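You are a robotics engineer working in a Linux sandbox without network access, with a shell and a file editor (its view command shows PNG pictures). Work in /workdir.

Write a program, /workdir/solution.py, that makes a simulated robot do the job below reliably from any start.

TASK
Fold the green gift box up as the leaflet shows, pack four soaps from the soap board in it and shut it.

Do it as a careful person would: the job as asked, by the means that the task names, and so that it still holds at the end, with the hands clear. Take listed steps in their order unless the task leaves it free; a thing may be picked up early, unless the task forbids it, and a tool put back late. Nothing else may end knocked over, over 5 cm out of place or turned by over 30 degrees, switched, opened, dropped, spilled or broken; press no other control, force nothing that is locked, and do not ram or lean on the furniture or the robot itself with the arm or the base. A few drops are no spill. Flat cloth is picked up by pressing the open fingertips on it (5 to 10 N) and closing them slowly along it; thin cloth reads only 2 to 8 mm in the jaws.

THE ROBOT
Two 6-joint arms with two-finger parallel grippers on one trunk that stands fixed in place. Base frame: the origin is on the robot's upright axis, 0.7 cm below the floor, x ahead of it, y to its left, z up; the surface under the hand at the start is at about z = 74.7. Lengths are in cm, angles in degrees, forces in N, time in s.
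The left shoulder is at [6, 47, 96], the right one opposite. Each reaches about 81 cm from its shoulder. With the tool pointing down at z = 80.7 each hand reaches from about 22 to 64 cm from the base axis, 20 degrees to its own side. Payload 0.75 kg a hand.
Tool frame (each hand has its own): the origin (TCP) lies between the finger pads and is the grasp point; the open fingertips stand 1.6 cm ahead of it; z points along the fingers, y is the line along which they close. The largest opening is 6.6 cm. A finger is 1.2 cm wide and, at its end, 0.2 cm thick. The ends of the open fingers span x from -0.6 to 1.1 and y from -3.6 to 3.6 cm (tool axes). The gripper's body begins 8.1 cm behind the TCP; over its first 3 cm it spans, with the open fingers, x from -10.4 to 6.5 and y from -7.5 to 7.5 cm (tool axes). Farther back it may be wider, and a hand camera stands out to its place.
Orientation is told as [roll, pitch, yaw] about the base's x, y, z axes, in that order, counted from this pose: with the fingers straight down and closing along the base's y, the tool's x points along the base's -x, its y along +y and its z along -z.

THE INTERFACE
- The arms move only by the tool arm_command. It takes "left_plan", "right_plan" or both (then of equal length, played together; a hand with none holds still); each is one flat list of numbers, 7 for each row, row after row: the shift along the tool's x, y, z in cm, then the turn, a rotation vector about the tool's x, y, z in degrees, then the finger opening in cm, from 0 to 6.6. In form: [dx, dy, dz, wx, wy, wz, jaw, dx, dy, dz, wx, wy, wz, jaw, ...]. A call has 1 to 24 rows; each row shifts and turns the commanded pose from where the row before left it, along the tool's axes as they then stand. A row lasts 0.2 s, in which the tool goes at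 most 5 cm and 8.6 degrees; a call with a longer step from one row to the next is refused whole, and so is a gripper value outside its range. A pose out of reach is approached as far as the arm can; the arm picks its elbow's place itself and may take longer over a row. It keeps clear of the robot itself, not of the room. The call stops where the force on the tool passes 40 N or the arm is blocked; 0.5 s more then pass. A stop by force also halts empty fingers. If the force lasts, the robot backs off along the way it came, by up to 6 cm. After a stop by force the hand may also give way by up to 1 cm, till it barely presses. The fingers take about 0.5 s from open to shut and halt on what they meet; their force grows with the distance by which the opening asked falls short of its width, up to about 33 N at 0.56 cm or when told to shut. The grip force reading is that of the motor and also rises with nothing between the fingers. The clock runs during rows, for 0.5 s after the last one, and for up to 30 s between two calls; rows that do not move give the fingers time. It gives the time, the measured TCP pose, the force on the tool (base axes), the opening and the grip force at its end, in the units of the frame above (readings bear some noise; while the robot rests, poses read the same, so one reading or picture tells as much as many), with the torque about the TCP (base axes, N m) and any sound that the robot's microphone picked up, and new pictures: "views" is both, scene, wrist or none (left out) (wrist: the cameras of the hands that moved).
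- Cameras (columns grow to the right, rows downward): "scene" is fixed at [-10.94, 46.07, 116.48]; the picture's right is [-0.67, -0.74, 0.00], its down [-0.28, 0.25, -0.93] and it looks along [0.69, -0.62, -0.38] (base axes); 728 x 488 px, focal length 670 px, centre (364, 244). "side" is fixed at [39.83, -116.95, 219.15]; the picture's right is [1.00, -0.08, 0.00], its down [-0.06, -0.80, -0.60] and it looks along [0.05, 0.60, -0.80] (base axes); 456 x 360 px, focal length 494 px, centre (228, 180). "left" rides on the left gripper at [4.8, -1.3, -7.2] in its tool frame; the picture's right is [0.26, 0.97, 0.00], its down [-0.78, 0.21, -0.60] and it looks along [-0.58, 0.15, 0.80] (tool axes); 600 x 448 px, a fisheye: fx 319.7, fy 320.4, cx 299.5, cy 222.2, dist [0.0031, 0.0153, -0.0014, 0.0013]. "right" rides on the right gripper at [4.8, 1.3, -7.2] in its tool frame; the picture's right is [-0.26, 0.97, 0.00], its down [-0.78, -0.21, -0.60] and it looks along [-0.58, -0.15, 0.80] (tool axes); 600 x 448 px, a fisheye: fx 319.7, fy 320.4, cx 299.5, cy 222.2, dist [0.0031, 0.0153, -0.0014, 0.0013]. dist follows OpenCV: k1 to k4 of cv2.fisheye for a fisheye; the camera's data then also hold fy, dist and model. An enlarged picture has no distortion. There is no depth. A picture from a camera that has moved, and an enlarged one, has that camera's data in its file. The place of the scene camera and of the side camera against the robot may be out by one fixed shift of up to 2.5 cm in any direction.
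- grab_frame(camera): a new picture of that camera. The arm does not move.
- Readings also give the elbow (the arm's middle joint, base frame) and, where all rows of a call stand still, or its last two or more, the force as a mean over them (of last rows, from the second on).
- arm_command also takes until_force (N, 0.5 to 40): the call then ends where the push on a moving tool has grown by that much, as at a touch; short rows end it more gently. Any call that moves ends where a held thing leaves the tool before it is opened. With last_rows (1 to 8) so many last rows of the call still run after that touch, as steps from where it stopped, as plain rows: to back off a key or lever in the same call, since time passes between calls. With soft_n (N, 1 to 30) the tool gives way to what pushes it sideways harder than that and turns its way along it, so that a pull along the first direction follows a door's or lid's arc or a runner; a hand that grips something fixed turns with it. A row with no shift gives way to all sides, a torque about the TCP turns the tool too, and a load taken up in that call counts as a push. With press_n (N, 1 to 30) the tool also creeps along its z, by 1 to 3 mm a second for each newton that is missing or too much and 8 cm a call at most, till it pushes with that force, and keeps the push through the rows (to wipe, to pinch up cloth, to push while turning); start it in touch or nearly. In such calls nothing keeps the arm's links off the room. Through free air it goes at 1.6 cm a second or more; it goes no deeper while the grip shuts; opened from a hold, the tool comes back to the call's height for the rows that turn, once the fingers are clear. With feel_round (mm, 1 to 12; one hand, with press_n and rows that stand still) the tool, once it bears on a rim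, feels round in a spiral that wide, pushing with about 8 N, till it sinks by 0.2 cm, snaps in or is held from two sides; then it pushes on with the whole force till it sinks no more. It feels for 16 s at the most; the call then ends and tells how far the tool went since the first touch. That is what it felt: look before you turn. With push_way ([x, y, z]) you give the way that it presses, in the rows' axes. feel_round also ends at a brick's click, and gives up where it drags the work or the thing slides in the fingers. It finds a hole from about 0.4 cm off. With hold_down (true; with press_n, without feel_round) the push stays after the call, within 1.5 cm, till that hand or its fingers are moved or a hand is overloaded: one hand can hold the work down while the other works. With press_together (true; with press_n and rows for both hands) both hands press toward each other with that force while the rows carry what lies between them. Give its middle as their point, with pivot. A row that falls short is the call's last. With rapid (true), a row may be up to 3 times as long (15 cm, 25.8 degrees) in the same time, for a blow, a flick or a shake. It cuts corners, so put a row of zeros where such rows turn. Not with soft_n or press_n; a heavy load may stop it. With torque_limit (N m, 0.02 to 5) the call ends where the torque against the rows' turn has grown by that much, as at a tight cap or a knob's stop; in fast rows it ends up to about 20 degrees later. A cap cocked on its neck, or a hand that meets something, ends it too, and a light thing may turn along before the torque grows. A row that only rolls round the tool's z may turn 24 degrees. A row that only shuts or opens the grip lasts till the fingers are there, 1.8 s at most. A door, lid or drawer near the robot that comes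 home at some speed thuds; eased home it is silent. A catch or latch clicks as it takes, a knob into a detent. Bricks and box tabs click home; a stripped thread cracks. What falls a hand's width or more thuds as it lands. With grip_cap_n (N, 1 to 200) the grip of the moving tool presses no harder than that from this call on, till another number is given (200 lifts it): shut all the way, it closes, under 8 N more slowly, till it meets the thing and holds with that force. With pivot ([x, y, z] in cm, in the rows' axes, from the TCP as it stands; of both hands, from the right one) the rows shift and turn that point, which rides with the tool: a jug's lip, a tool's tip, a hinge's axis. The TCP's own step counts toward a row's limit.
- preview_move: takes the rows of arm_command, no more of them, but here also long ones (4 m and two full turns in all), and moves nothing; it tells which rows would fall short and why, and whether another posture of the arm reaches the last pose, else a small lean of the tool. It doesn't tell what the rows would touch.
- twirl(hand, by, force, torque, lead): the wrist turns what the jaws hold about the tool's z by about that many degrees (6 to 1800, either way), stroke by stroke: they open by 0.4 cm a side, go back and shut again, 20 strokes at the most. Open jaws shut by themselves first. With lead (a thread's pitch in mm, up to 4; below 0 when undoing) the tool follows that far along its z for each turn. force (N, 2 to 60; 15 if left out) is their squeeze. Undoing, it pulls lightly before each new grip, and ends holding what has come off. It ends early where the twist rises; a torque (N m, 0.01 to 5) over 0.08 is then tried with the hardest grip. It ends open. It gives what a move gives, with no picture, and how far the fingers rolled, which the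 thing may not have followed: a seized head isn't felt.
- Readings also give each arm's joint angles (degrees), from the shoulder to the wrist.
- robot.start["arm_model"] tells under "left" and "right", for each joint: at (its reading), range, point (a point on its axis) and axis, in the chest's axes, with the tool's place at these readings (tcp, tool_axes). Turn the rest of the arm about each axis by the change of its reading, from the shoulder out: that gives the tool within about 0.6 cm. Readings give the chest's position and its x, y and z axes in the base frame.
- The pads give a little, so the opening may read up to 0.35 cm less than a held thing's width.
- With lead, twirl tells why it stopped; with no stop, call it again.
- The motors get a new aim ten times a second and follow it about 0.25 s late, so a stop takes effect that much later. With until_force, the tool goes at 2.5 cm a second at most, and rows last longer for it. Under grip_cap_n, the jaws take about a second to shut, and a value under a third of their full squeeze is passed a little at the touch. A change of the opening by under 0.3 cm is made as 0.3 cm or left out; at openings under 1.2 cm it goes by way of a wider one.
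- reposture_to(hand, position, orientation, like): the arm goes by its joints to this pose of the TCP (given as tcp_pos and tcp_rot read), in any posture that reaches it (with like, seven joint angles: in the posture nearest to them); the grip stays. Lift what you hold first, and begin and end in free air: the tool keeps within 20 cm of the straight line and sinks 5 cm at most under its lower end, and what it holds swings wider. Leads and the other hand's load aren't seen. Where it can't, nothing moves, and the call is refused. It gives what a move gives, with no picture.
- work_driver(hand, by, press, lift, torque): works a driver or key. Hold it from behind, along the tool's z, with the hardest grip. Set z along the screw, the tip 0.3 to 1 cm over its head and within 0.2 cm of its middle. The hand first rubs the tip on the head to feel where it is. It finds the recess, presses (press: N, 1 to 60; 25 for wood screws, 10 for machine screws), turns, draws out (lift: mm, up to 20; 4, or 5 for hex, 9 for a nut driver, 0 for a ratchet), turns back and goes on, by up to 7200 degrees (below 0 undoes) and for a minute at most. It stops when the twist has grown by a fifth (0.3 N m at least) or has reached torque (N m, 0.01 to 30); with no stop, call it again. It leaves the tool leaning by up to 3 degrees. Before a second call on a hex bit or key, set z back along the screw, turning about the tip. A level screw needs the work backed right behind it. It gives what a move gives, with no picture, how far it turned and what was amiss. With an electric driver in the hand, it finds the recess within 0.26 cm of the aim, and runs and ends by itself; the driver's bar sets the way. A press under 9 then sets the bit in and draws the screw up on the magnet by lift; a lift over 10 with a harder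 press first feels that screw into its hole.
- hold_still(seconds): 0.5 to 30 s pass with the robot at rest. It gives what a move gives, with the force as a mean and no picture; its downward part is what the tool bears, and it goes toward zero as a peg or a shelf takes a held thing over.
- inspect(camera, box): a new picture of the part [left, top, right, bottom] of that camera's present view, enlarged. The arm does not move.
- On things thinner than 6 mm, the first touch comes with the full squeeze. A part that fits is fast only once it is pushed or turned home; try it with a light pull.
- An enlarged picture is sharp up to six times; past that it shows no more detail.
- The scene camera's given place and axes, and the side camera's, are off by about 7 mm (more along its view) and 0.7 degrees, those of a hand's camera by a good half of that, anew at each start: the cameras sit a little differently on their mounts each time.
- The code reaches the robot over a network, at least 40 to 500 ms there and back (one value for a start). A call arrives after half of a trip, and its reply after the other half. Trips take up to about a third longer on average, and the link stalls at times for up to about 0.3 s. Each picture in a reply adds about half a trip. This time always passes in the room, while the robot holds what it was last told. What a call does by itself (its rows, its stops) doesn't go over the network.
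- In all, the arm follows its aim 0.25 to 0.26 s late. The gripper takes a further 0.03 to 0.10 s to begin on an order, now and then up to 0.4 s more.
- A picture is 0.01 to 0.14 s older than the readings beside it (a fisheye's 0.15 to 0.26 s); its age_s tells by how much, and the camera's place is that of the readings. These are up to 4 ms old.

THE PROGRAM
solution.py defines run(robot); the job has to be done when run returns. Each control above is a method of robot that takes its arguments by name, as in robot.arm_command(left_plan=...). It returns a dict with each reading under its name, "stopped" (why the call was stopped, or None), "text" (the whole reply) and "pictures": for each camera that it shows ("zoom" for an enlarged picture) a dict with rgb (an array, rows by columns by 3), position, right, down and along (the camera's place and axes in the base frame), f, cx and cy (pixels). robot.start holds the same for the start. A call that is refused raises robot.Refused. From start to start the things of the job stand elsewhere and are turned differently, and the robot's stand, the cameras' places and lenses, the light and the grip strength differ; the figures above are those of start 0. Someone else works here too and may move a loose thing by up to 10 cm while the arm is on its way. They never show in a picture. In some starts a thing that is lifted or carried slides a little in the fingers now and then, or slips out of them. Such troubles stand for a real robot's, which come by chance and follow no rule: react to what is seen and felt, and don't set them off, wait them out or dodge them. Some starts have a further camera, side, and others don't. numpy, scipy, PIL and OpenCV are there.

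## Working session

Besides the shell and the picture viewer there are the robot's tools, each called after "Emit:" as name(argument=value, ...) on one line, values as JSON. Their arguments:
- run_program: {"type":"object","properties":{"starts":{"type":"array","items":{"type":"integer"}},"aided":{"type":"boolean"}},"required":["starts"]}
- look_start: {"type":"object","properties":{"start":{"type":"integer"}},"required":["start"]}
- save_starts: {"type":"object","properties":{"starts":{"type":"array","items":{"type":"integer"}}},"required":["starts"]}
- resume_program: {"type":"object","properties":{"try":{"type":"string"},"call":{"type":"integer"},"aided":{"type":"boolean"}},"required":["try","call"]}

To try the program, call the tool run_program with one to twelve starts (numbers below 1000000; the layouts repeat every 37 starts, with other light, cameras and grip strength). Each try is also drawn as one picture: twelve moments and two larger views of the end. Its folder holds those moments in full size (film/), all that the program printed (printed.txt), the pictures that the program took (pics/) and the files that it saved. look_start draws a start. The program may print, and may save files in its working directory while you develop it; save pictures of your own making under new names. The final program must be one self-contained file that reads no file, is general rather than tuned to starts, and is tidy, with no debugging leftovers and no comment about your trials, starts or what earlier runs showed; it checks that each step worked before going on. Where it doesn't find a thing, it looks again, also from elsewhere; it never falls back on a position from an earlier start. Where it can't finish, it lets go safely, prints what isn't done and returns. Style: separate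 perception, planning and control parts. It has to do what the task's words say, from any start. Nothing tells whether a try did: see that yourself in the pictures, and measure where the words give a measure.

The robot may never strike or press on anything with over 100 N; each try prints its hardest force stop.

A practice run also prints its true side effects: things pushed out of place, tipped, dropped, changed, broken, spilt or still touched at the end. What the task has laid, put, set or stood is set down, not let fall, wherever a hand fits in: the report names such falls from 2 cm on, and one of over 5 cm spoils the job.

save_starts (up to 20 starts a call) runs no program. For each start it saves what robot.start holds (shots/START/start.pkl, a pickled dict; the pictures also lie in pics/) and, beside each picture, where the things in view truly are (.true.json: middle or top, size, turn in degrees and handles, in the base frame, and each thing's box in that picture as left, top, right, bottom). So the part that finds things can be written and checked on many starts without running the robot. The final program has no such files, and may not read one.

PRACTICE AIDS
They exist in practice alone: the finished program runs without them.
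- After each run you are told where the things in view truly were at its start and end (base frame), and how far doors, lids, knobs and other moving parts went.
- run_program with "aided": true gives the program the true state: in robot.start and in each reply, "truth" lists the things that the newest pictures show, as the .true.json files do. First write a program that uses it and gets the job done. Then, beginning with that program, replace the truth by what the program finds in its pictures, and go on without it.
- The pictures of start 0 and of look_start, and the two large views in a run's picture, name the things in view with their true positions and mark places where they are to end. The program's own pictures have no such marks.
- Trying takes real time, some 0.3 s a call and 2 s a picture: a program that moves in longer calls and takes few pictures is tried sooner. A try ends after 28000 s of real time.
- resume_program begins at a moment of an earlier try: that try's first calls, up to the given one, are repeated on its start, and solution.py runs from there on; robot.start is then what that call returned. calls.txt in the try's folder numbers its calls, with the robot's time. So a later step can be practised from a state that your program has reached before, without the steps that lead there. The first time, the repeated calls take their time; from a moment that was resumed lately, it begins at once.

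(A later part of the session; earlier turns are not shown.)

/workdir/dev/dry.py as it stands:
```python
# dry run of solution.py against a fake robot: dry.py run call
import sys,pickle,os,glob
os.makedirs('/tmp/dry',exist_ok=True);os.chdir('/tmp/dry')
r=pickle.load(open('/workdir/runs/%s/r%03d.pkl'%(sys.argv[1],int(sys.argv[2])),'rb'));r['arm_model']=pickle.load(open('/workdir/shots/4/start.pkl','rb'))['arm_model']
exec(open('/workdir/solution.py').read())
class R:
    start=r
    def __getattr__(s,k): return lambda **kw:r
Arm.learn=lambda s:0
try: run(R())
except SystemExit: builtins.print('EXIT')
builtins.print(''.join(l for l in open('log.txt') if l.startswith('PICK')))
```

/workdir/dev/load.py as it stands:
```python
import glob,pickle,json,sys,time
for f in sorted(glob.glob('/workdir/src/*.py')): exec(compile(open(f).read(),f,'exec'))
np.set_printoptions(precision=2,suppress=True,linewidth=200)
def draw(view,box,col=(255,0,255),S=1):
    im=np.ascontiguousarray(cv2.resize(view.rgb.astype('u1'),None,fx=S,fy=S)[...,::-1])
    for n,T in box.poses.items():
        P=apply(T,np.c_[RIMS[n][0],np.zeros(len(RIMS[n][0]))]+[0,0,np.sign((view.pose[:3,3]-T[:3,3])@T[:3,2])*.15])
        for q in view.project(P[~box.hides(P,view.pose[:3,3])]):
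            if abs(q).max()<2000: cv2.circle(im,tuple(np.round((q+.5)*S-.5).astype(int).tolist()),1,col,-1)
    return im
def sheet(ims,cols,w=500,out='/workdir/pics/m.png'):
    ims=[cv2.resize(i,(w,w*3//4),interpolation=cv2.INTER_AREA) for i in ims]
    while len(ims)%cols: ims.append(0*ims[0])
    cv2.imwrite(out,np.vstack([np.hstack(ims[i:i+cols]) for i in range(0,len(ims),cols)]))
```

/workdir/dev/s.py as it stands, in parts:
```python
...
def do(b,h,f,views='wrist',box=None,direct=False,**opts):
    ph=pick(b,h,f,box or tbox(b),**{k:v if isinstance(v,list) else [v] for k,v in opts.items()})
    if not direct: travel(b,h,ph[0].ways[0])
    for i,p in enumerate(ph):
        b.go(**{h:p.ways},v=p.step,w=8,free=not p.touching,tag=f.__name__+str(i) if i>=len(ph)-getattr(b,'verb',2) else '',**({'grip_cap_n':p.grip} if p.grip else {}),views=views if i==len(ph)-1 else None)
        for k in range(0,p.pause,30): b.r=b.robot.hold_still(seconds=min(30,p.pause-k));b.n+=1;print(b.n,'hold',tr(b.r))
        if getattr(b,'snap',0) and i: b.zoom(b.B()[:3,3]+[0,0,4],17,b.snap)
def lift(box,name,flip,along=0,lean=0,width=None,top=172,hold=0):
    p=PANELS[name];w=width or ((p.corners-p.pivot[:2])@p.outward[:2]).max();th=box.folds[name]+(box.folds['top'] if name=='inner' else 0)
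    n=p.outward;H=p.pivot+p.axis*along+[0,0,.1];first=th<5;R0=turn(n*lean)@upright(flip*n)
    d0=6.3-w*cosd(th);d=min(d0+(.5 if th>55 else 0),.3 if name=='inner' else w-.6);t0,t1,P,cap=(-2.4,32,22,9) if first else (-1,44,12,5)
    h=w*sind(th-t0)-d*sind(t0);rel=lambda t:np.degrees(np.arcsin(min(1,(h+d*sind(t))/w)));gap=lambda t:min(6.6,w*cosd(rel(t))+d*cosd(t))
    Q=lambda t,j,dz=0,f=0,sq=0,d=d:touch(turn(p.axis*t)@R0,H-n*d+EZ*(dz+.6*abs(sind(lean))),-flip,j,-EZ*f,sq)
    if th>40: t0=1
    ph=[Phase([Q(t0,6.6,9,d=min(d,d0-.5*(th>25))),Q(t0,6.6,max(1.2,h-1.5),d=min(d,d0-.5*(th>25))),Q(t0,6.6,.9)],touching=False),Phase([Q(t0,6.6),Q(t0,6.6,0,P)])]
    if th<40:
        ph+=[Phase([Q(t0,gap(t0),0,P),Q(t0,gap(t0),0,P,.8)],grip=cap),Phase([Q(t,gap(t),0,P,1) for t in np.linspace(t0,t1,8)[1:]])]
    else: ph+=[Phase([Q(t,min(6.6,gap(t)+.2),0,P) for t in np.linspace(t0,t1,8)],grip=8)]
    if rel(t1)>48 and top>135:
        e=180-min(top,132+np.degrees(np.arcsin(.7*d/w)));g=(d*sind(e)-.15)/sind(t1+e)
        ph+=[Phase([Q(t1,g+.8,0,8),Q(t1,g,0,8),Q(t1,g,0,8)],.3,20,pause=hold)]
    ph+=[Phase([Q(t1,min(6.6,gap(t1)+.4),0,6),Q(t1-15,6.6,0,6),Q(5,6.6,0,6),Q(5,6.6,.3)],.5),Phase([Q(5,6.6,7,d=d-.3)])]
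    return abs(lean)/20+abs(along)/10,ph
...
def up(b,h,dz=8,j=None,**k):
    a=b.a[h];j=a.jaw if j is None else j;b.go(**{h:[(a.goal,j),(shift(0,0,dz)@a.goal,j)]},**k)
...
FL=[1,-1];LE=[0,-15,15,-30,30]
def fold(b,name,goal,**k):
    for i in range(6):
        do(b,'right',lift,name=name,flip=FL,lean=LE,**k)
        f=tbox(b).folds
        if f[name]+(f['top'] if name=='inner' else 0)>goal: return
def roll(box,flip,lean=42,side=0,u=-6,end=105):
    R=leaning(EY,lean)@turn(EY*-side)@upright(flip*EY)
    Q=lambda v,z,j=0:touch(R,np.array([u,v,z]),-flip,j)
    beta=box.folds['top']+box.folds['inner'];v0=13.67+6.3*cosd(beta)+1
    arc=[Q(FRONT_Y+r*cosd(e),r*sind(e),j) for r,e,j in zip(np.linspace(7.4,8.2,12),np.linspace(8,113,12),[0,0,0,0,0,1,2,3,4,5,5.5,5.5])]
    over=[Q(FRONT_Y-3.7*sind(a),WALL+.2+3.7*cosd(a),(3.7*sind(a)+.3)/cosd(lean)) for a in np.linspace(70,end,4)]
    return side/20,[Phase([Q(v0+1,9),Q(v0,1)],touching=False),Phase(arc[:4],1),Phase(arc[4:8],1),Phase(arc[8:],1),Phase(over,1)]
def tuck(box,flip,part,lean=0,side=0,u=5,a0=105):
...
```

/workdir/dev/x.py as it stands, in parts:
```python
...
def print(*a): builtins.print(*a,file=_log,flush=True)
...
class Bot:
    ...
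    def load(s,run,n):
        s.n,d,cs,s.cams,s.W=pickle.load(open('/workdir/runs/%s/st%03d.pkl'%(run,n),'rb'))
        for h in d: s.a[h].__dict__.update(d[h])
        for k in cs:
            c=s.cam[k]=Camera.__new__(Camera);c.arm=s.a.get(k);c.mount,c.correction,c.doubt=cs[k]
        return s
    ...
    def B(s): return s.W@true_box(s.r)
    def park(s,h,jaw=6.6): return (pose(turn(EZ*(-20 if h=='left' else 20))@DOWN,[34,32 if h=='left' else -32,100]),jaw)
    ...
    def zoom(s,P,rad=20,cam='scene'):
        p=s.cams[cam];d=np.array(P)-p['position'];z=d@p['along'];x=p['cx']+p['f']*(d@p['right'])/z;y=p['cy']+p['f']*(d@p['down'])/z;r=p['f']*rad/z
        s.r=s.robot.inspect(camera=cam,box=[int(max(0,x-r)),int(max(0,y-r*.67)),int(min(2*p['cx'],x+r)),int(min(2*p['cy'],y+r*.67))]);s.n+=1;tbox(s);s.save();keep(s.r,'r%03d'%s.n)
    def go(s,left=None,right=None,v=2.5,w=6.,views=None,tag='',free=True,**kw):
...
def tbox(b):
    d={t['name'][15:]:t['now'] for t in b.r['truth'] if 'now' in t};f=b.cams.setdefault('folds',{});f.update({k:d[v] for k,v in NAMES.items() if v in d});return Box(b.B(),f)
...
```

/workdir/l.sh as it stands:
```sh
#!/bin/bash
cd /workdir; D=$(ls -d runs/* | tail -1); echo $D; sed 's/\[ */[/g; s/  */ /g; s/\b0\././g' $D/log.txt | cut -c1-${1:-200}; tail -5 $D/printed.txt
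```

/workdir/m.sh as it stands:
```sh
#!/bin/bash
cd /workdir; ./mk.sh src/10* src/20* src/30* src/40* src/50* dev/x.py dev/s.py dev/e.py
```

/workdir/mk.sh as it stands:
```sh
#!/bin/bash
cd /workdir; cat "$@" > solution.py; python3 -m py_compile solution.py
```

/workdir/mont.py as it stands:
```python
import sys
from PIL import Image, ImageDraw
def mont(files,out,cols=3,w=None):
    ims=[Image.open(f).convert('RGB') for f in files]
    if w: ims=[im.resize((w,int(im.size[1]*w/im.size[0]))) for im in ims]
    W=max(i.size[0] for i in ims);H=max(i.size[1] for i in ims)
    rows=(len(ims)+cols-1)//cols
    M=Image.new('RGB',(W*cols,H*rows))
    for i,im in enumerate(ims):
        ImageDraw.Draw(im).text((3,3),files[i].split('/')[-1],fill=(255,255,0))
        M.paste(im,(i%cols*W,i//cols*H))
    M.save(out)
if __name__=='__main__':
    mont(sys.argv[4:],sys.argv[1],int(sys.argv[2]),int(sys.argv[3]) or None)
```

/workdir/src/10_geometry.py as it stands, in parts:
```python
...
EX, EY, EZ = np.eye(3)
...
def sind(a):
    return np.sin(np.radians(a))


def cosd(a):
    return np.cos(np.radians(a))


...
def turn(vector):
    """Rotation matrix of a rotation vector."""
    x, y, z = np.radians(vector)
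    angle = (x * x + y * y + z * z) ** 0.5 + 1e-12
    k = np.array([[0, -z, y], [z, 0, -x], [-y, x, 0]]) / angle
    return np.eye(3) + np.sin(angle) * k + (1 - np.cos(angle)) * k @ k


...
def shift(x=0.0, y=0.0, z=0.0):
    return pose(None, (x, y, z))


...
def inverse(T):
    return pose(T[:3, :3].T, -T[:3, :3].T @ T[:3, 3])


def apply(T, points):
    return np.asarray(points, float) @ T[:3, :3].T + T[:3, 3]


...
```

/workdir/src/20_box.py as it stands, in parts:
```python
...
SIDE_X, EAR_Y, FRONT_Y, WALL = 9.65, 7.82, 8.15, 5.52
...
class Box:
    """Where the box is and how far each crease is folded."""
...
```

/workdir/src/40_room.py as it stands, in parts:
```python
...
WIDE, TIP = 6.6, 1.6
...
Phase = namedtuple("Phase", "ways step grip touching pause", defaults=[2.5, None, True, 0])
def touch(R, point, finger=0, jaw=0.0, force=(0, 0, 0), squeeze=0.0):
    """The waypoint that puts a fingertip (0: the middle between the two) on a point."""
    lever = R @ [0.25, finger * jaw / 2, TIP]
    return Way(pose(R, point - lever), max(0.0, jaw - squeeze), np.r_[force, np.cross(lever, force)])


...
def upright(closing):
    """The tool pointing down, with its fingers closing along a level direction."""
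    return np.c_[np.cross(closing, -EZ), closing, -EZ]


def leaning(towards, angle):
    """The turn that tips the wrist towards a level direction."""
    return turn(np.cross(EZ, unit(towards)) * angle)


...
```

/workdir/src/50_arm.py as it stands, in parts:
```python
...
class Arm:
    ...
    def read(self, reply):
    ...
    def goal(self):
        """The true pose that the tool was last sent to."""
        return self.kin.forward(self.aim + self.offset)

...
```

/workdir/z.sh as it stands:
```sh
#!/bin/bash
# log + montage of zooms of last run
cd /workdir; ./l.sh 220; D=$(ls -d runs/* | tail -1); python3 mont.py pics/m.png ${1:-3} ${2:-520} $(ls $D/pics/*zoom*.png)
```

Emit:
resume_program(try="032_start4", call=171, aided=true)

```text
start 4: the program ran to its end; ended at 955 s after 84 calls; force stops 0; side effects: gift box is still touched; gift box inner is still touched; gift box right back ear is still touched; picture: runs/033_start4/film.png
truly, at the start (base frame, cm): green gift box middle [42.7, -7.5, 74.9], turned 177.0 degrees; soap middle [38.5, 33.1, 76.6], turned -148.0 degrees; green gift box inside top [42.7, -7.6, 75.1], turned 177.0 degrees; soap middle [47.3, 20.7, 76.6], turned -147.0 degrees; soap middle [42.3, 26.4, 76.6], turned -144.0 degrees; soap middle [33.5, 38.8, 76.6], turned -143.0 degrees; green gift box right front ear middle [30.9, 4.0, 74.9], turned to -0.0 degrees (shut 90.0, open 0.0); green gift box right side middle [30.3, -6.8, 74.9], turned to 0.0 degrees (shut 90.0, open 0.0); green gift box front wall middle [43.3, 3.4, 74.9], turned to -0.0 degrees (shut 90.0, open 0.0); green gift box wall top middle [43.5, 6.5, 74.9], turned to -0.0 degrees (shut 90.0, open 0.0); green gift box inner wall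 middle [43.7, 9.6, 74.9], turned to -0.0 degrees (shut 90.0, open 0.0); green gift box right back ear middle [29.7, -17.5, 74.9], turned to 0.0 degrees (shut 90.0, open 0.0); green gift box back wall middle [42.0, -18.4, 74.9], turned to -0.0 degrees (shut 90.0, open 0.0); green gift box left front ear middle [55.7, 2.5, 74.9], turned to -0.0 degrees (shut 90.0, open 0.0); green gift box left side middle [55.1, -8.2, 74.9], turned to 0.0 degrees (shut 90.0, open 0.0); soap board middle [40.4, 29.7, 75.2], turned -145.0 degrees
truly, at the end (base frame, cm): green gift box middle [36.2, -21.8, 74.9], turned -178.0 degrees; soap middle [38.5, 33.1, 76.6], turned -148.0 degrees; green gift box inside top [36.2, -22.0, 75.1], turned -178.0 degrees; soap middle [47.3, 20.7, 76.6], turned -147.0 degrees; soap middle [42.3, 26.4, 76.6], turned -144.0 degrees; soap middle [33.5, 38.8, 76.6], turned -143.0 degrees; green gift box right front ear middle [28.6, -15.2, 78.1], turned to 107.9 degrees (shut 90.0, open 0.0); green gift box wall top middle [35.9, -14.1, 80.8], turned to 15.5 degrees (shut 90.0, open 0.0); green gift box inner wall middle [36.0, -16.9, 80.8], turned to 76.5 degrees (shut 90.0, open 0.0); green gift box front wall middle [35.9, -13.8, 77.7], turned to 92.8 degrees (shut 90.0, open 0.0); green gift box back wall middle [36.7, -32.8, 74.9], turned to 0.0 degrees (shut 90.0, open 0.0); green gift box right back ear middle [29.2, -31.0, 78.1], turned to 69.8 degrees (shut 90.0, open 0.0); green gift box right side middle [26.1, -22.2, 77.7], turned to 80.7 degrees (shut 90.0, open 0.0); green gift box left back ear middle [43.9, -29.9, 78.2], turned to 79.0 degrees (shut 90.0, open 0.0); green gift box left side middle [46.4, -21.4, 77.6], turned to 79.4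 degrees (shut 90.0, open 0.0); green gift box lid middle [37.1, -43.2, 74.9], turned to -0.0 degrees (shut 90.0, open 0.0)
truly, parts that move: green gift box right front ear turns from 90 (shut) to 0 (open) degrees: -0 at the start, -10.9 to 145.4 on the way, 107.9 at the end; green gift box right side turns from 90 (shut) to 0 (open) degrees: 0 at the start, 0 to 140 on the way, 80.7 at the end; green gift box front wall turns from 90 (shut) to 0 (open) degrees: -0 at the start, -2.5 to 92.9 on the way, 92.8 at the end; green gift box wall top turns from 90 (shut) to 0 (open) degrees: -0 at the start, -0 to 15.5 on the way, 15.5 at the end; green gift box inner wall turns from 90 (shut) to 0 (open) degrees: -0 at the start, -0 to 76.5 on the way, 76.5 at the end; green gift box right back ear turns from 90 (shut) to 0 (open) degrees: 0 at the start, -10.9 to 147.1 on the way, 69.8 at the end; green gift box back wall turns from 90 (shut) to 0 (open) degrees: -0 at the start, -0.9 to 0.2 on the way, 0 at the end; green gift box left front ear turns from 90 (shut) to 0 (open) degrees: -0 at the start, -9.2 to 141.4 on the way, 104.5 at the end
```

```bash
cd /workdir && ./z.sh 1 600
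```

```text
runs/033_start4
PICK pin 3.5 (0, 18, 0) 40 90 -90
174 pin1 l e [-.1 .1 -.1] F [3 0 14] gap .0 24.2 box[38.9, -23.0, 74.9] 1.0 t0 bw=0 fw=0 iw=0 lbe=0 lfe=0 ls=82 rbe=0 rfe=0 rs=83 wt=0
PICK ear 7.6 1 -1 1 0 148
179 hold box[38.9, -23.1, 74.9] 1.0 t0 l_=0 lbe=145 llw=0 ls=85
180 ear3 r e [.1 . -. ] F [-1 0 -4] gap 2.52 .0 lbe=79 ls=83
PICK ear 2.1 -1 -1 1 0 148
185 hold box[39.0, -23.1, 74.9] 1.0 t0 rbe=147 rlw=0 rs=87
186 ear3 r e [.2 . .2] F [-1 1 -5] gap 2.5 .1 box[39.0, -23.1, 74.9] 2.0 t0 rbe=78 rs=83
PICK ear 1.9 -1 1 -1 0 148
191 hold box[39.1, -23.1, 75.0] 2.0 t1 fw=-2 iw=1 rfe=145 rs=86
192 ear3 r e [.3 . -.2] F [0 0 -4] gap 2.5 .0 box[39.1, -23.1, 74.9] 2.0 t0 fw=0 iw=0 rfe=79 rs=83
PICK ear 3.0 1 1 -1 0 148
198 hold box[38.9, -23.1, 75.2] 1.0 t0 fw=-2 iw=1 lfe=141 ls=81
199 ear3 r e [-. -. -.6] F [1 1 -3] gap 2.52 .1 box[38.7, -23.1, 75.0] 1.0 t0 fw=0 iw=0 lfe=78 ls=83
203 drag r e [.1 .2 -.1] F [0 0 -4] gap 6.6 .1 box[37.1, -19.5, 74.9] 2.0 t0
PICK lift 2.8 inner 1 0 0
208 lift3 r e [-.1 -. . ] F [8 9 19] gap 5.65 6.0 iw=20 wt=15
209 lift4 r e [-.2 -.3 .2] F [-2 -3 -2] gap 6.58 .0 box[37.0, -19.7, 74.9] 2.0 t0 iw=4 wt=0
210 lift5 r e [.1 -.1 -.5] F [0 0 -4] gap 6.58 .1 
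PICK lift 2.9 inner 1 0 0
215 lift3 r e [-. -.1 . ] F [7 10 18] gap 5.55 8.7 iw=27 wt=12
216 lift4 r e [-.2 -.2 .2] F [3 4 -2] gap 6.58 .1 box[36.9, -20.0, 74.9] 2.0 t0 iw=8 wt=0
217 lift5 r e [. -.1 -.4] F [1 0 -4] gap 6.58 .0 
PICK lift 2.6 inner 1 0 0
222 lift3 r e [-.1 .1 .1] F [2 5 11] gap 5.15 3.7 box[36.9, -20.1, 74.9] 2.0 t0 iw=43 wt=11
223 lift4 r e [. -.1 .4] F [-2 -2 -1] gap 6.6 .0 box[36.8, -20.5, 74.9] 2.0 t0 iw=17 wt=0
224 lift5 r e [.1 -.1 -.4] F [0 0 -5] gap 6.6 .0 
PICK lift 2.6 inner 1 0 0
229 lift3 r e [-. .1 .1] F [1 2 12] gap 4.85 3.7 iw=54 wt=9
230 lift4 r e [. -.1 .4] F [-2 -3 -1] gap 6.6 .0 box[36.6, -21.0, 74.9] 2.0 t0 iw=23 wt=0
231 lift5 r e [.1 -. -.3] F [0 0 -3] gap 6.6 .0 
PICK lift 2.6 inner 1 0 0
236 lift3 r e [-. -.1 . ] F [2 3 11] gap 4.75 2.3 iw=59 wt=12
237 lift4 r e [-. -.1 .4] F [-3 -4 0] gap 6.6 .0 box[36.4, -21.2, 74.9] 2.0 t0 iw=27 wt=1
238 lift5 r e [.1 -. -.3] F [0 -1 -4] gap 6.6 .1 
PICK lift 2.6 inner 1 0 0
243 lift3 r e [-. . .] F [1 4 11] gap 4.25 3.0 box[36.4, -21.4, 74.9] 2.0 t0 iw=65 wt=8
244 lift4 r e [-.2 -.2 .3] F [-1 -3 -1] gap 6.58 .1 box[36.2, -21.8, 74.9] 2.0 t0 iw=31 wt=0
245 lift5 r e [. -. -.3] F [-1 0 -4] gap 6.58 .1 
PICK pin 3.8 (-2, -4, 0) 15 -90 0 20 6.6
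247 pin0 r e [-. . .1] F [1 1 3] gap 6.58 .0 
248 pin1 r e [-.3 -.2 -.1] F [4 0 14] gap 6.58 .0 rbe=69
PICK roll 1.7 1 0
251 roll1 l e [.1 .5 -1.2] F [-1 3 -6] gap .0 23.4 fw=15 iw=49 wt=8
252 roll2 l e [.5 .3 -.1] F [-5 11 3] gap 2.95 .0 fw=54 iw=52 lfe=81 ls=80 rfe=81 rs=81 wt=9
253 roll3 l e [.4 .3 .1] F [-4 12 3] gap 5.58 .0 fw=91 lfe=94 ls=79 rfe=94 rs=80
254 roll4 l e [.4 -.2 1.2] F [-5 11 9] gap 5.17 1.6 fw=92 iw=75 lfe=104 rfe=108 wt=15
```

```bash
cd /workdir && cat > dev/e.py <<'EOF'
def run(robot):
    b=Bot(robot).load('033_start4',255);b.quiet=1;b.verb=4
    up(b,'right',10);box=tbox(b)
    do(b,'right',tuck,flip=-1,part=0,box=box,views=None,a0=98,lean=10);b.zoom(b.B()[:3,3]+[0,4,4],15)
    a=b.a['left'];b.go(left=[(a.goal@shift(z=-10),6),b.park('left')])
    do(b,'right',tuck,flip=-1,part=1,box=box,direct=True,a0=98,lean=10)
    b.zoom(b.B()[:3,3],15)
EOF
./m.sh
```

```text
(no output)
```

Emit:
resume_program(try="033_start4", call=255, aided=true)

```text
start 4: the program ran to its end; ended at 985 s after 11 calls; force stops 2, the hardest at 54 N; side effects: gift box inner is still touched; picture: runs/034_start4/film.png
truly, at the start (base frame, cm): green gift box middle [42.7, -7.5, 74.9], turned 177.0 degrees; soap middle [38.5, 33.1, 76.6], turned -148.0 degrees; green gift box inside top [42.7, -7.6, 75.1], turned 177.0 degrees; soap middle [47.3, 20.7, 76.6], turned -147.0 degrees; soap middle [42.3, 26.4, 76.6], turned -144.0 degrees; soap middle [33.5, 38.8, 76.6], turned -143.0 degrees; green gift box right front ear middle [30.9, 4.0, 74.9], turned to -0.0 degrees (shut 90.0, open 0.0); green gift box right side middle [30.3, -6.8, 74.9], turned to 0.0 degrees (shut 90.0, open 0.0); green gift box front wall middle [43.3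, 3.4, 74.9], turned to -0.0 degrees (shut 90.0, open 0.0); green gift box wall top middle [43.5, 6.5, 74.9], turned to -0.0 degrees (shut 90.0, open 0.0); green gift box inner wall middle [43.7, 9.6, 74.9], turned to -0.0 degrees (shut 90.0, open 0.0); green gift box right back ear middle [29.7, -17.5, 74.9], turned to 0.0 degrees (shut 90.0, open 0.0); green gift box back wall middle [42.0, -18.4, 74.9], turned to -0.0 degrees (shut 90.0, open 0.0); green gift box left front ear middle [55.7, 2.5, 74.9], turned to -0.0 degrees (shut 90.0, open 0.0); green gift box left side middle [55.1, -8.2, 74.9], turned to 0.0 degrees (shut 90.0, open 0.0); soap board middle [40.4, 29.7, 75.2], turned -145.0 degrees
truly, at the end (base frame, cm): green gift box middle [34.6, -22.3, 74.9], turned -179.0 degrees; soap middle [38.5, 33.1, 76.6], turned -148.0 degrees; green gift box inside top [34.6, -22.4, 75.1], turned -179.0 degrees; soap middle [47.3, 20.7, 76.6], turned -147.0 degrees; soap middle [42.3, 26.4, 76.6], turned -144.0 degrees; soap middle [33.5, 38.8, 76.6], turned -143.0 degrees; green gift box inner wall middle [34.5, -13.8, 82.3], turned to 68.5 degrees (shut 90.0, open 0.0); green gift box left front ear middle [41.6, -14.1, 78.0], turned to 85.3 degrees (shut 90.0, open 0.0); green gift box wall top middle [34.5, -11.8, 80.3], turned to 7.0 degrees (shut 90.0, open 0.0); green gift box front wall middle [34.5, -13.0, 77.5], turned to 66.4 degrees (shut 90.0, open 0.0); green gift box left side middle [44.6, -22.1, 77.7], turned to 83.2 degrees (shut 90.0, open 0.0); green gift box right front ear middle [27.4, -14.3, 78.0], turned to 85.8 degrees (shut 90.0, open 0.0); green gift box left back ear middle [41.8, -30.5, 78.0], turned to 79.0 degrees (shut 90.0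, open 0.0); green gift box right side middle [24.6, -22.4, 77.7], turned to 83.5 degrees (shut 90.0, open 0.0); green gift box back wall middle [34.8, -33.2, 74.9], turned to -0.0 degrees (shut 90.0, open 0.0); green gift box right back ear middle [27.5, -31.2, 78.0], turned to 70.2 degrees (shut 90.0, open 0.0)
truly, parts that move: green gift box right front ear turns from 90 (shut) to 0 (open) degrees: -0 at the start, -0 to 145.4 on the way, 85.8 at the end; green gift box right side turns from 90 (shut) to 0 (open) degrees: 0 at the start, 0 to 87.2 on the way, 83.5 at the end; green gift box front wall turns from 90 (shut) to 0 (open) degrees: -0 at the start, -2.5 to 92.9 on the way, 66.4 at the end; green gift box wall top turns from 90 (shut) to 0 (open) degrees: -0 at the start, -0 to 15.5 on the way, 7 at the end; green gift box inner wall turns from 90 (shut) to 0 (open) degrees: -0 at the start, -0 to 95.3 on the way, 68.5 at the end; green gift box right back ear turns from 90 (shut) to 0 (open) degrees: 0 at the start, 0 to 147.1 on the way, 70.2 at the end; green gift box back wall turns from 90 (shut) to 0 (open) degrees: -0 at the start, -0.9 to 0.2 on the way, -0 at the end; green gift box left front ear turns from 90 (shut) to 0 (open) degrees: -0 at the start, -0.5 to 141.4 on the way, 85.3 at the end
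```

```bash
cd /workdir && ./z.sh 2 600
```

```text
runs/034_start4
PICK tuck 6.4 -1 0 98 10
259 tuck0 r e [.4 .3 1.7] F [-4 -6 21] gap 6.35 .0 box[36.3, -21.9, 74.9] 2.0 t0 bw=0 fw=92 iw=82 lbe=79 lfe=104 ls=81 rbe=69 rfe=104 rs=81 wt=15
260 tuck1 r e [.7 1.6 3.1] F [5 7 18] gap 5.03 .2 iw=85 lfe=103 ls=82 rs=82
PICK tuck 6.4 -1 1 98 10
 !! ['stopped in row 7 (right hand): the force on the tool passed its limit at 44 N (the readings are from after the stop); the commanded pose is now the measured one']
263 tuck0 r e [.5 1.7 4.3] F [-2 -2 2] gap 3.23 .2 box[35.1, -20.5, 74.9] 1.0 t0 fw=83 iw=87 lfe=88 rbe=70 rfe=88 wt=12
 !! ['stopped in row 8 (right hand): the force on the tool passed its limit at 54 N (the readings are from after the stop); the commanded pose is now the measured one']
264 tuck1 r e [.6 1.5 4.3] F [-2 -1 4] gap 2.3 3.7 box[35.1, -20.6, 74.9] .0 t0 fw=79 iw=95 lfe=87 ls=83 rfe=87 rs=83 wt=13
265 tuck2 r e [. -.2 -.4] F [0 0 -4] gap 3.0 .0 box[34.6, -22.3, 74.9] 1.0 t0 fw=66 iw=68 lfe=85 rfe=86 wt=7
```

View /workdir/pics/m.png

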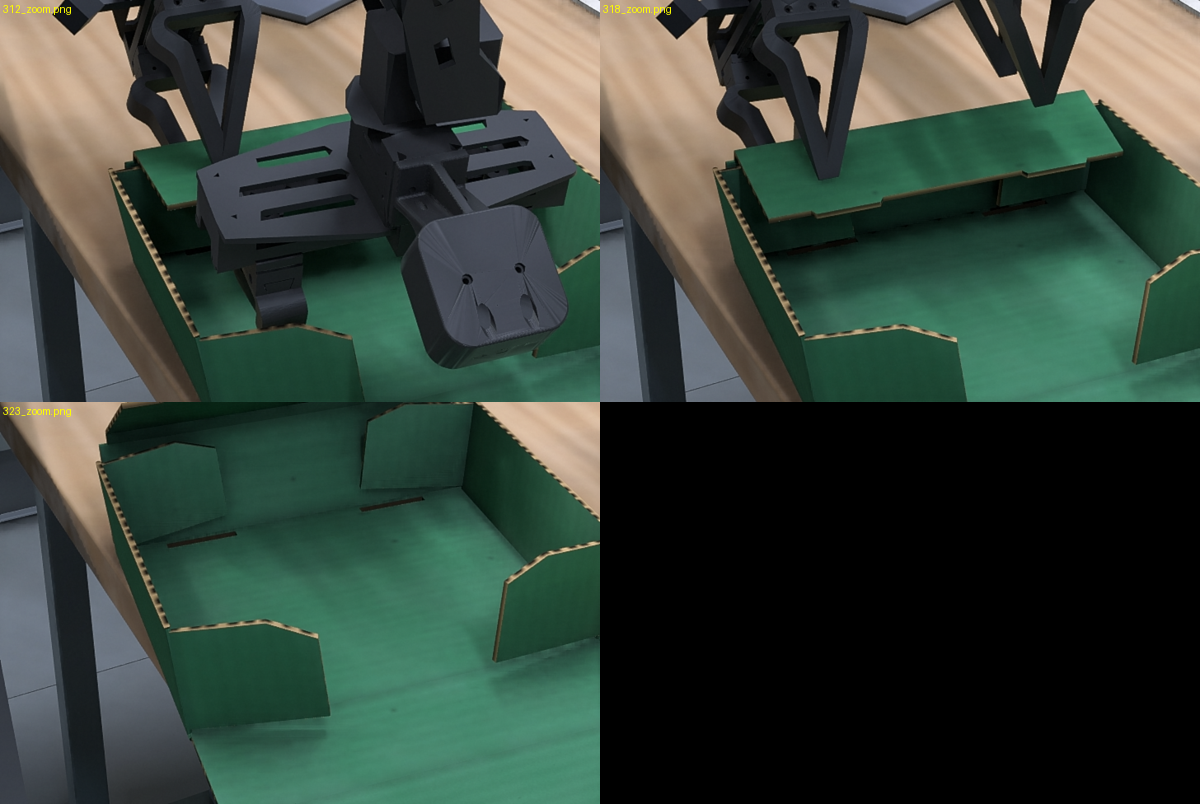

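```bash
cd /workdir && cat > /tmp/t.py <<'EOF'
exec(open('/workdir/dev/load.py').read())
for h1,h2,h3,s,e in [(97.3,55,20.7,76.4,134.9),(98.5,45.5,16.5,71,126),(88.5,43.5,14.5,65,105),(92.9,40.2,28.3,78,104.6),(88.5,28.5,18.5,74.5,93.5),(91.5,9.5,52.5,80,94.5),(92.8,15.5,76.5,79.4,104.5),(92.8,15.5,76.5,80.7,107.9),(92.5,15.5,85.5,82.5,103.5),(83.5,12.5,87.5,82.5,88.5),(79.5,13.5,95.3,83.3,87.5),(66.4,7,68.5,83.3,85.5)]:
    b=Box(np.eye(4),{'front':h1,'top':h2,'inner':h3,('side',1):s,('ear',1,1):e})
    P=apply(b.poses['ear',1,1],[(14.92,8.4,0),(14.92,11.82,0),(13.91,13.82,0),(14.92,13.82,0)])
    L=apply(inverse(b.poses['inner']),P);F=apply(inverse(b.poses['front']),P)
    print(h1,h2,h3,s,e,'below inner',L[:,2],'from h3',L[:,1]-14.33,'front',F[1,2].round(2))
EOF
python3 /tmp/t.py
```

```text
97.3 55 20.7 76.4 134.9 below inner [0.49 0.22 1.04 0.06] from h3 [-0.61  1.85  3.18  3.3 ] front 2.39
98.5 45.5 16.5 71 126 below inner [0.44 0.27 1.06 0.16] from h3 [-0.88  1.32  2.28  2.6 ] front 1.76
88.5 43.5 14.5 65 105 below inner [ 0.93  0.26  0.62 -0.14] from h3 [-0.4   1.11  1.49  1.99] front 1.53
92.9 40.2 28.3 78 104.6 below inner [0.6  0.23 0.94 0.01] from h3 [-0.47  0.57  0.86  1.17] front 1.04
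88.5 28.5 18.5 74.5 93.5 below inner [ 0.77  0.27  0.67 -0.03] from h3 [-0.46  0.33  0.11  0.79] front 0.73
91.5 9.5 52.5 80 94.5 below inner [0.83 0.42 1.07 0.18] from h3 [-0.3   0.21  0.06  0.5 ] front 0.49
92.8 15.5 76.5 79.4 104.5 below inner [ 0.85  0.18  0.77 -0.22] from h3 [0.07 0.87 1.42 1.34] front 1.04
92.8 15.5 76.5 80.7 107.9 below inner [ 0.84  0.23  0.87 -0.13] from h3 [0.1  1.11 1.78 1.69] front 1.27
92.5 15.5 85.5 82.5 103.5 below inner [ 0.82  0.21  0.83 -0.15] from h3 [0.22 0.89 1.52 1.29] front 1.01
83.5 12.5 87.5 82.5 88.5 below inner [0.79 0.35 1.09 0.09] from h3 [0.92 0.8  0.8  0.74] front 0.87
79.5 13.5 95.3 83.3 87.5 below inner [0.59 0.22 0.99 0.  ] from h3 [1.38 1.17 1.2  1.05] front 1.19
66.4 7 68.5 83.3 85.5 below inner [1.96 1.48 1.99 1.2 ] from h3 [1.87 1.91 1.31 1.93] front 2.3
```

```bash
cd /workdir
python3 - <<'EOF'
s=open('/workdir/dev/s.py').read()
s=s.replace("(box.folds['top'] if name=='inner' else 0)","(box.folds['inner'] if name=='top' else 0)").replace("(f['top'] if name=='inner' else 0)","(f['inner'] if name=='top' else 0)")
s=s.replace("def roll(box,flip,lean=42,side=0,u=-6,end=105):","def roll(box,flip,lean=42,side=0,u=-5,start=None,end=80):")
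s=s.replace("for a in np.linspace(70,end,4)]\n","for a in np.linspace(start or 70,end,4)]\n    if start: return 0,[Phase(over,1)]\n")
s+='''def straddle(box,s,flip,v=-3.5,lean=0,P=18):
    n=s*EX;R=turn(EY*-s*6)@leaning(-EY,lean)@upright(flip*n);d=2.6
    Q=lambda j,dz=0,f=0,sq=0:touch(R,n*(SIDE_X-d)+[0,v,.1+dz+.6*sind(abs(lean))],-flip,j,-EZ*f,sq)
    return abs(lean)/20,[Phase([Q(5.5,9),Q(5.5,1.2)],touching=False),Phase([Q(5.5),Q(5.5,0,P)]),Phase([Q(d+.15,0,P),Q(d+.15,0,P,.6),Q(d+.15,0,P,.6)],.3,5)]
'''
open('/workdir/dev/s.py','w').write(s)
EOF
cat > dev/e.py <<'EOF'
def run(robot):
    b=Bot(robot).load('033_start4',203);b.quiet=1;b.verb=1
    fold(b,'top',24,width=6.02,top=0)
    b.verb=2
    do(b,'right',straddle,s=1,flip=FL,lean=[0,15],views=None);b.verb=3
    do(b,'left',roll,flip=1);b.zoom(b.B()[:3,3]+[0,4,4],15);b.verb=1
    up(b,'right',10,5,tag='rel')
    do(b,'right',straddle,s=-1,flip=FL,lean=[0,15],views=None)
    do(b,'left',roll,flip=1,start=85,end=110,direct=True,views=None)
    up(b,'right',10,5,tag='rel');box=tbox(b);b.verb=4
    do(b,'right',tuck,flip=-1,part=0,box=box,views=None,a0=105,lean=10,u=6);b.zoom(b.B()[:3,3]+[0,4,4],15)
    a=b.a['left'];b.go(left=[(a.goal@shift(z=-10),6),b.park('left')])
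    do(b,'right',tuck,flip=-1,part=1,box=box,direct=True,a0=105,lean=10,u=6)
    b.zoom(b.B()[:3,3],15)
EOF
sed -i "s/do(b,'right',straddle,s=1,flip=FL/do(b,'right',straddle,s=1,flip=1/; s/do(b,'right',straddle,s=-1,flip=FL/do(b,'right',straddle,s=-1,flip=-1/" dev/e.py
./m.sh; python3 dev/dry.py 033_start4 245 | tail -7; python3 -c "
exec(open('dev/load.py').read());print(upright(EX))"
```

```text
PICK straddle 6.7 1 1 0
PICK roll 2.0 1
PICK straddle 0.8 -1 -1 0
PICK roll 2.3 1 85 110
PICK tuck 6.0 -1 0 105 10 6
PICK tuck 6.1 -1 1 105 10 6

[[ 0.  1. -0.]
 [ 1.  0. -0.]
 [ 0.  0. -1.]]
```

Emit:
resume_program(try="033_start4", call=203, aided=true)

```text
start 4: the program ran to its end; ended at 949 s after 49 calls; force stops 1, the hardest at 54 N; side effects: none; picture: runs/035_start4/film.png
truly, at the start (base frame, cm): green gift box middle [42.7, -7.5, 74.9], turned 177.0 degrees; soap middle [38.5, 33.1, 76.6], turned -148.0 degrees; green gift box inside top [42.7, -7.6, 75.1], turned 177.0 degrees; soap middle [47.3, 20.7, 76.6], turned -147.0 degrees; soap middle [42.3, 26.4, 76.6], turned -144.0 degrees; soap middle [33.5, 38.8, 76.6], turned -143.0 degrees; green gift box right front ear middle [30.9, 4.0, 74.9], turned to -0.0 degrees (shut 90.0, open 0.0); green gift box right side middle [30.3, -6.8, 74.9], turned to 0.0 degrees (shut 90.0, open 0.0); green gift box front wall middle [43.3, 3.4, 74.9], turned to -0.0 degrees (shut 90.0, open 0.0); green gift box wall top middle [43.5, 6.5, 74.9], turned to -0.0 degrees (shut 90.0, open 0.0); green gift box inner wall middle [43.7, 9.6, 74.9], turned to -0.0 degrees (shut 90.0, open 0.0); green gift box right back ear middle [29.7, -17.5, 74.9], turned to 0.0 degrees (shut 90.0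, open 0.0); green gift box back wall middle [42.0, -18.4, 74.9], turned to -0.0 degrees (shut 90.0, open 0.0); green gift box left front ear middle [55.7, 2.5, 74.9], turned to -0.0 degrees (shut 90.0, open 0.0); green gift box left side middle [55.1, -8.2, 74.9], turned to 0.0 degrees (shut 90.0, open 0.0); soap board middle [40.4, 29.7, 75.2], turned -145.0 degrees
truly, at the end (base frame, cm): green gift box middle [34.2, -22.8, 74.9], turned 174.0 degrees; soap middle [38.5, 33.1, 76.6], turned -148.0 degrees; green gift box inside top [34.1, -23.0, 75.1], turned 174.0 degrees; soap middle [47.3, 20.7, 76.6], turned -147.0 degrees; soap middle [42.3, 26.4, 76.6], turned -144.0 degrees; soap middle [33.5, 38.8, 76.6], turned -143.0 degrees; green gift box left front ear middle [42.1, -15.4, 78.1], turned to 83.6 degrees (shut 90.0, open 0.0); green gift box inner wall middle [35.5, -9.5, 78.2], turned to 92.7 degrees (shut 90.0, open 0.0); green gift box left side middle [44.2, -23.8, 77.7], turned to 81.0 degrees (shut 90.0, open 0.0); green gift box front wall middle [35.3, -12.0, 75.2], turned to 5.6 degrees (shut 90.0, open 0.0); green gift box wall top middle [35.6, -8.9, 75.6], turned to 10.9 degrees (shut 90.0, open 0.0); green gift box right front ear middle [27.5, -14.1, 78.3], turned to 85.7 degrees (shut 90.0, open 0.0); green gift box left back ear middle [40.5, -31.9, 78.1], turned to 79.0 degrees (shut 90.0, open 0.0); green gift box right side middle [23.8, -21.8, 77.6], turned to 74.6 degrees (shut 90.0, open 0.0); green gift box right back ear middle [25.8, -30.4, 78.3], turned to 78.4 degrees (shut 90.0, open 0.0); green gift box back wall middle [33.1, -33.7, 74.9], turned to -0.0 degrees (shut 90.0, open 0.0)
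truly, parts that move: green gift box right front ear turns from 90 (shut) to 0 (open) degrees: -0 at the start, -0 to 145.4 on the way, 85.7 at the end; green gift box right side turns from 90 (shut) to 0 (open) degrees: 0 at the start, 0 to 91.7 on the way, 74.6 at the end; green gift box front wall turns from 90 (shut) to 0 (open) degrees: -0 at the start, -2.5 to 24 on the way, 5.6 at the end; green gift box wall top turns from 90 (shut) to 0 (open) degrees: -0 at the start, -0 to 25.7 on the way, 10.9 at the end; green gift box inner wall turns from 90 (shut) to 0 (open) degrees: -0 at the start, -0 to 154.5 on the way, 92.7 at the end; green gift box right back ear turns from 90 (shut) to 0 (open) degrees: 0 at the start, 0 to 147.1 on the way, 78.4 at the end; green gift box back wall turns from 90 (shut) to 0 (open) degrees: -0 at the start, -1.2 to 0.2 on the way, -0 at the end; green gift box left front ear turns from 90 (shut) to 0 (open) degrees: -0 at the start, -0.5 to 141.4 on the way, 83.6 at the end
```

```bash
cd /workdir && ./z.sh 3 520
```

```text
runs/035_start4
PICK lift 3.0 top 1 0 6.02 0
210 lift5 r e [. -. -.4] F [0 0 -3] gap 6.58 .1 box[37.0, -19.7, 74.9] 2.0 t0 fw=0 iw=5 lbe=79 lfe=78 ls=83 rbe=78 rfe=79 rs=83 wt=1
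PICK lift 3.4 top 1 0 6.02 0
217 lift5 r e [.1 -.2 -.3] F [1 1 -4] gap 6.53 .0 box[36.9, -20.6, 74.9] 2.0 t0 iw=13 wt=3
PICK lift 3.9 top 1 0 6.02 0
224 lift5 r e [. -. -.4] F [1 0 -3] gap 6.6 .1 box[36.7, -21.6, 74.9] 3.0 t0 iw=21 wt=4
PICK straddle 6.9 1 1 0
227 straddle1 r e [-.2 -.1 -.1] F [3 2 21] gap 5.58 .0 bw=0 l_=0 llw=0
228 straddle2 r e [-.1 -.1 -. ] F [7 2 20] gap 3.0 6.2 ls=92
PICK roll 2.0 1
232 roll2 l e [.1 .3 -.4] F [-5 12 2] gap 2.92 .1 box[36.4, -24.0, 74.9] 6.0 t0 fw=24 iw=54 lfe=80 ls=88 wt=20
233 roll3 l e [.5 .5 -.4] F [-6 15 4] gap 5.58 1.2 fw=14 iw=105 ls=90 wt=21
234 roll4 l e [.4 .2 . ] F [-4 13 6] gap 5.4 .4 fw=8 iw=125 wt=19
236 rel r e [-.1 .1 -. ] F [1 1 -4] gap 5.0 .1 box[35.8, -24.5, 74.9] 6.0 t0 fw=2 ls=83 wt=14
PICK straddle .6 -1 -1 0
240 straddle2 r e [-.4 -.2 . ] F [-2 0 17] gap 2.55 4.6 box[35.7, -24.6, 74.9] 5.0 t0 iw=123 rs=91
PICK roll 1.1 1 85 110
241 roll0 l e [.4 -.1 .4] F [2 -2 3] gap 5.05 .1 fw=6 iw=153 lfe=83 rfe=86 wt=15
 !! ['stopped in row 1 (right hand): the force on the tool passed its limit at 54 N (the readings are from after the stop); the commanded pose is now the measured one']
242 rel r e [-1. -.2 -9.8] F [-2 -1 13] gap 4.85 .0 box[36.0, -24.5, 74.9] 6.0 t0 fw=5 rs=85 wt=14
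PICK tuck 6.9 -1 0 105 10 6
245 tuck0 r e [.4 .2 1.2] F [1 -3 15] gap 6.35 .0 box[36.0, -24.1, 74.9] 6.0 t0 fw=4 iw=154 rfe=88 rs=83 wt=20
246 tuck1 r e [.5 1.3 2.4] F [1 3 14] gap 4.85 .0 box[36.0, -24.0, 75.0] 6.0 t0 fw=2 rfe=85 wt=25
PICK tuck 6.2 -1 1 105 10 6
249 tuck0 r e [-.2 . -.4] F [1 1 2] gap 2.33 .7 box[34.1, -22.5, 74.9] -6.0 t0 fw=5 iw=92 lfe=98 rs=74 wt=10
250 tuck1 r e [-.3 -.1 -.7] F [3 3 3] gap .2 33.1 box[34.2, -22.8, 75.0] -6.0 t1 bw=-1 lfe=100
251 tuck2 r e [-.2 -. -.4] F [1 0 -5] gap 3.0 .0 box[34.2, -22.8, 74.9] -6.0 t0 bw=0 lfe=83 ls=81
```

View /workdir/pics/m.png

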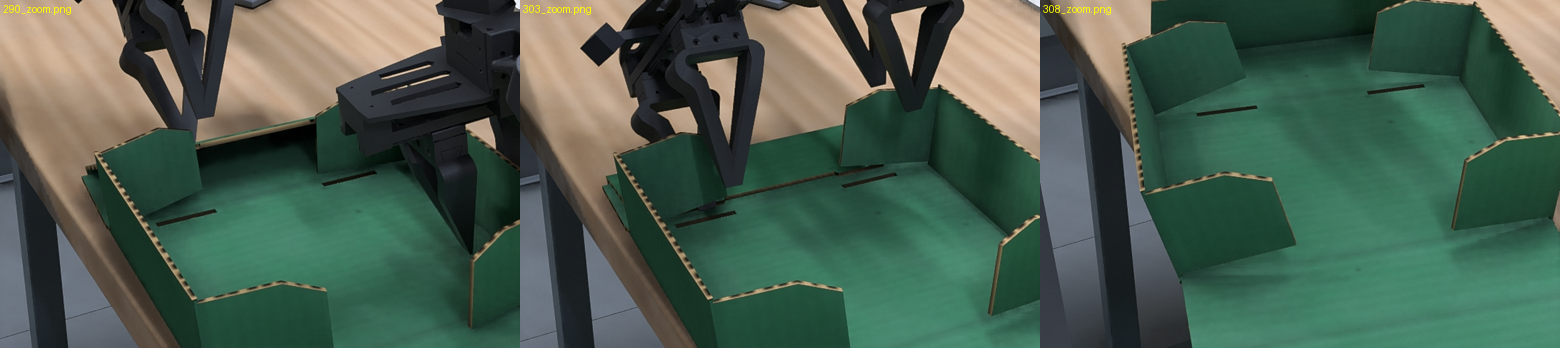

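```bash
cd /workdir
cat >> dev/s.py <<'EOF'
def tipof(b,h,f):
    a=b.a[h];return apply(inverse(b.B())@a.pose,[.25,f*a.gap/2,TIP])
def over(box,flip,lean=42,u=-6,a0=65,a1=120,c=8.7):
    R=leaning(EY,lean)@upright(flip*EY)
    Q=lambda a:touch(R,np.array([u,c-3.7*sind(a),6.1+3.7*cosd(a)]),-flip,(8.6-c+3.7*sind(a))/cosd(lean),-EZ*min(10,(a-60)/3))
    return 0,[Phase([Q(a) for a in np.linspace(a0,a1,4)],.6)]
def tuck2(box,flip,a,lean,u=5,dz=0,F=12,sq=0,ex=0):
    R=leaning(EY,lean)@upright(flip*EY);v=7.6-4.4*sind(a)
    return 0,[Phase([touch(R,np.array([u,v,6+4.4*cosd(a)+dz]),-flip,min(6.6,(8.35-v)/cosd(lean)+ex),-EZ*F*sind(a),sq)]*2,.5,40)]
EOF
cat > dev/e.py <<'EOF'
def run(robot):
    b=Bot(robot).load('033_start4',253);b.quiet=1;b.verb=1
    for a in (65,85,105): do(b,'left',over,flip=1,a0=a,a1=a+15,direct=True,views=None);print(tipof(b,'left',-1))
    up(b,'right',10,tag='up');box=tbox(b)
    T=lambda **k:(do(b,'right',tuck2,flip=-1,box=box,views=None,**k),print(tipof(b,'right',1)))
    T(a=115,lean=15,dz=2,F=0,ex=1.5);T(a=115,lean=15,ex=1,direct=True);T(a=125,lean=15,direct=True);b.zoom(b.B()[:3,3]+[0,4,4],15)
    a=b.a['left'];b.go(left=[(a.goal,a.jaw),(a.goal@shift(z=-10),6),b.park('left')],tag='away')
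    for a in (135,145,155,165): T(a=a,lean=(180-a)/4,direct=True)
    T(a=178,lean=0,sq=1,direct=True);T(a=178,lean=0,sq=1,direct=True)
    b.zoom(b.B()[:3,3],15);a=b.a['right'];b.go(right=[(a.goal,4),(a.goal,4),(shift(z=8)@a.goal,4)],tag='end');b.zoom(b.B()[:3,3],15)
EOF
./m.sh
```

```text
(no output)
```

Emit:
resume_program(try="033_start4", call=253, aided=true)

```text
start 4: the program ran to its end; ended at 981 s after 12 calls; force stops 0; side effects: gift box front is still touched; gift box inner is still touched; picture: runs/036_start4/film.png
truly, at the start (base frame, cm): green gift box middle [42.7, -7.5, 74.9], turned 177.0 degrees; soap middle [38.5, 33.1, 76.6], turned -148.0 degrees; green gift box inside top [42.7, -7.6, 75.1], turned 177.0 degrees; soap middle [47.3, 20.7, 76.6], turned -147.0 degrees; soap middle [42.3, 26.4, 76.6], turned -144.0 degrees; soap middle [33.5, 38.8, 76.6], turned -143.0 degrees; green gift box right front ear middle [30.9, 4.0, 74.9], turned to -0.0 degrees (shut 90.0, open 0.0); green gift box right side middle [30.3, -6.8, 74.9], turned to 0.0 degrees (shut 90.0, open 0.0); green gift box front wall middle [43.3, 3.4, 74.9], turned to -0.0 degrees (shut 90.0, open 0.0); green gift box wall top middle [43.5, 6.5, 74.9], turned to -0.0 degrees (shut 90.0, open 0.0); green gift box inner wall middle [43.7, 9.6, 74.9], turned to -0.0 degrees (shut 90.0, open 0.0); green gift box right back ear middle [29.7, -17.5, 74.9], turned to 0.0 degrees (shut 90.0, open 0.0); green gift box back wall middle [42.0, -18.4, 74.9], turned to -0.0 degrees (shut 90.0, open 0.0); green gift box left front ear middle [55.7, 2.5, 74.9], turned to -0.0 degrees (shut 90.0, open 0.0); green gift box left side middle [55.1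, -8.2, 74.9], turned to 0.0 degrees (shut 90.0, open 0.0); soap board middle [40.4, 29.7, 75.2], turned -145.0 degrees
truly, at the end (base frame, cm): green gift box middle [36.5, -20.5, 74.9], turned -176.0 degrees; soap middle [38.5, 33.1, 76.6], turned -148.0 degrees; green gift box inside top [36.6, -20.6, 75.1], turned -176.0 degrees; soap middle [47.3, 20.7, 76.6], turned -147.0 degrees; soap middle [42.3, 26.4, 76.6], turned -144.0 degrees; soap middle [33.5, 38.8, 76.6], turned -143.0 degrees; green gift box right front ear middle [29.1, -13.2, 77.9], turned to 89.6 degrees (shut 90.0, open 0.0); green gift box left front ear middle [42.8, -12.1, 77.9], turned to 89.6 degrees (shut 90.0, open 0.0); green gift box wall top middle [35.9, -12.4, 80.8], turned to 15.6 degrees (shut 90.0, open 0.0); green gift box front wall middle [35.9, -12.3, 77.7], turned to 89.5 degrees (shut 90.0, open 0.0); green gift box inner wall middle [36.1, -14.2, 79.0], turned to 123.7 degrees (shut 90.0, open 0.0); green gift box right side middle [26.7, -21.2, 77.7], turned to 86.1 degrees (shut 90.0, open 0.0); green gift box left side middle [46.4, -19.7, 77.7], turned to 86.1 degrees (shut 90.0, open 0.0); green gift box left back ear middle [44.1, -28.3, 77.9], turned to 79.0 degrees (shut 90.0, open 0.0); green gift box right back ear middle [30.2, -29.8, 77.9], turned to 70.3 degrees (shut 90.0, open 0.0); green gift box back wall middle [37.4, -31.4, 74.9], turned to -0.1 degrees (shut 90.0, open 0.0)
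truly, parts that move: green gift box right front ear turns from 90 (shut) to 0 (open) degrees: -0 at the start, -0 to 94.9 on the way, 89.6 at the end; green gift box right side turns from 90 (shut) to 0 (open) degrees: 0 at the start, 0 to 86.1 on the way, 86.1 at the end; green gift box front wall turns from 90 (shut) to 0 (open) degrees: -0 at the start, -0.3 to 91.1 on the way, 89.5 at the end; green gift box wall top turns from 90 (shut) to 0 (open) degrees: -0 at the start, -0 to 19.7 on the way, 15.6 at the end; green gift box inner wall turns from 90 (shut) to 0 (open) degrees: -0 at the start, -0 to 125.3 on the way, 123.7 at the end; green gift box right back ear turns from 90 (shut) to 0 (open) degrees: 0 at the start, 0 to 78.4 on the way, 70.3 at the end; green gift box back wall turns from 90 (shut) to 0 (open) degrees: -0 at the start, -0.7 to 0.1 on the way, -0.1 at the end; green gift box left front ear turns from 90 (shut) to 0 (open) degrees: -0 at the start, -0 to 94 on the way, 89.6 at the end
```

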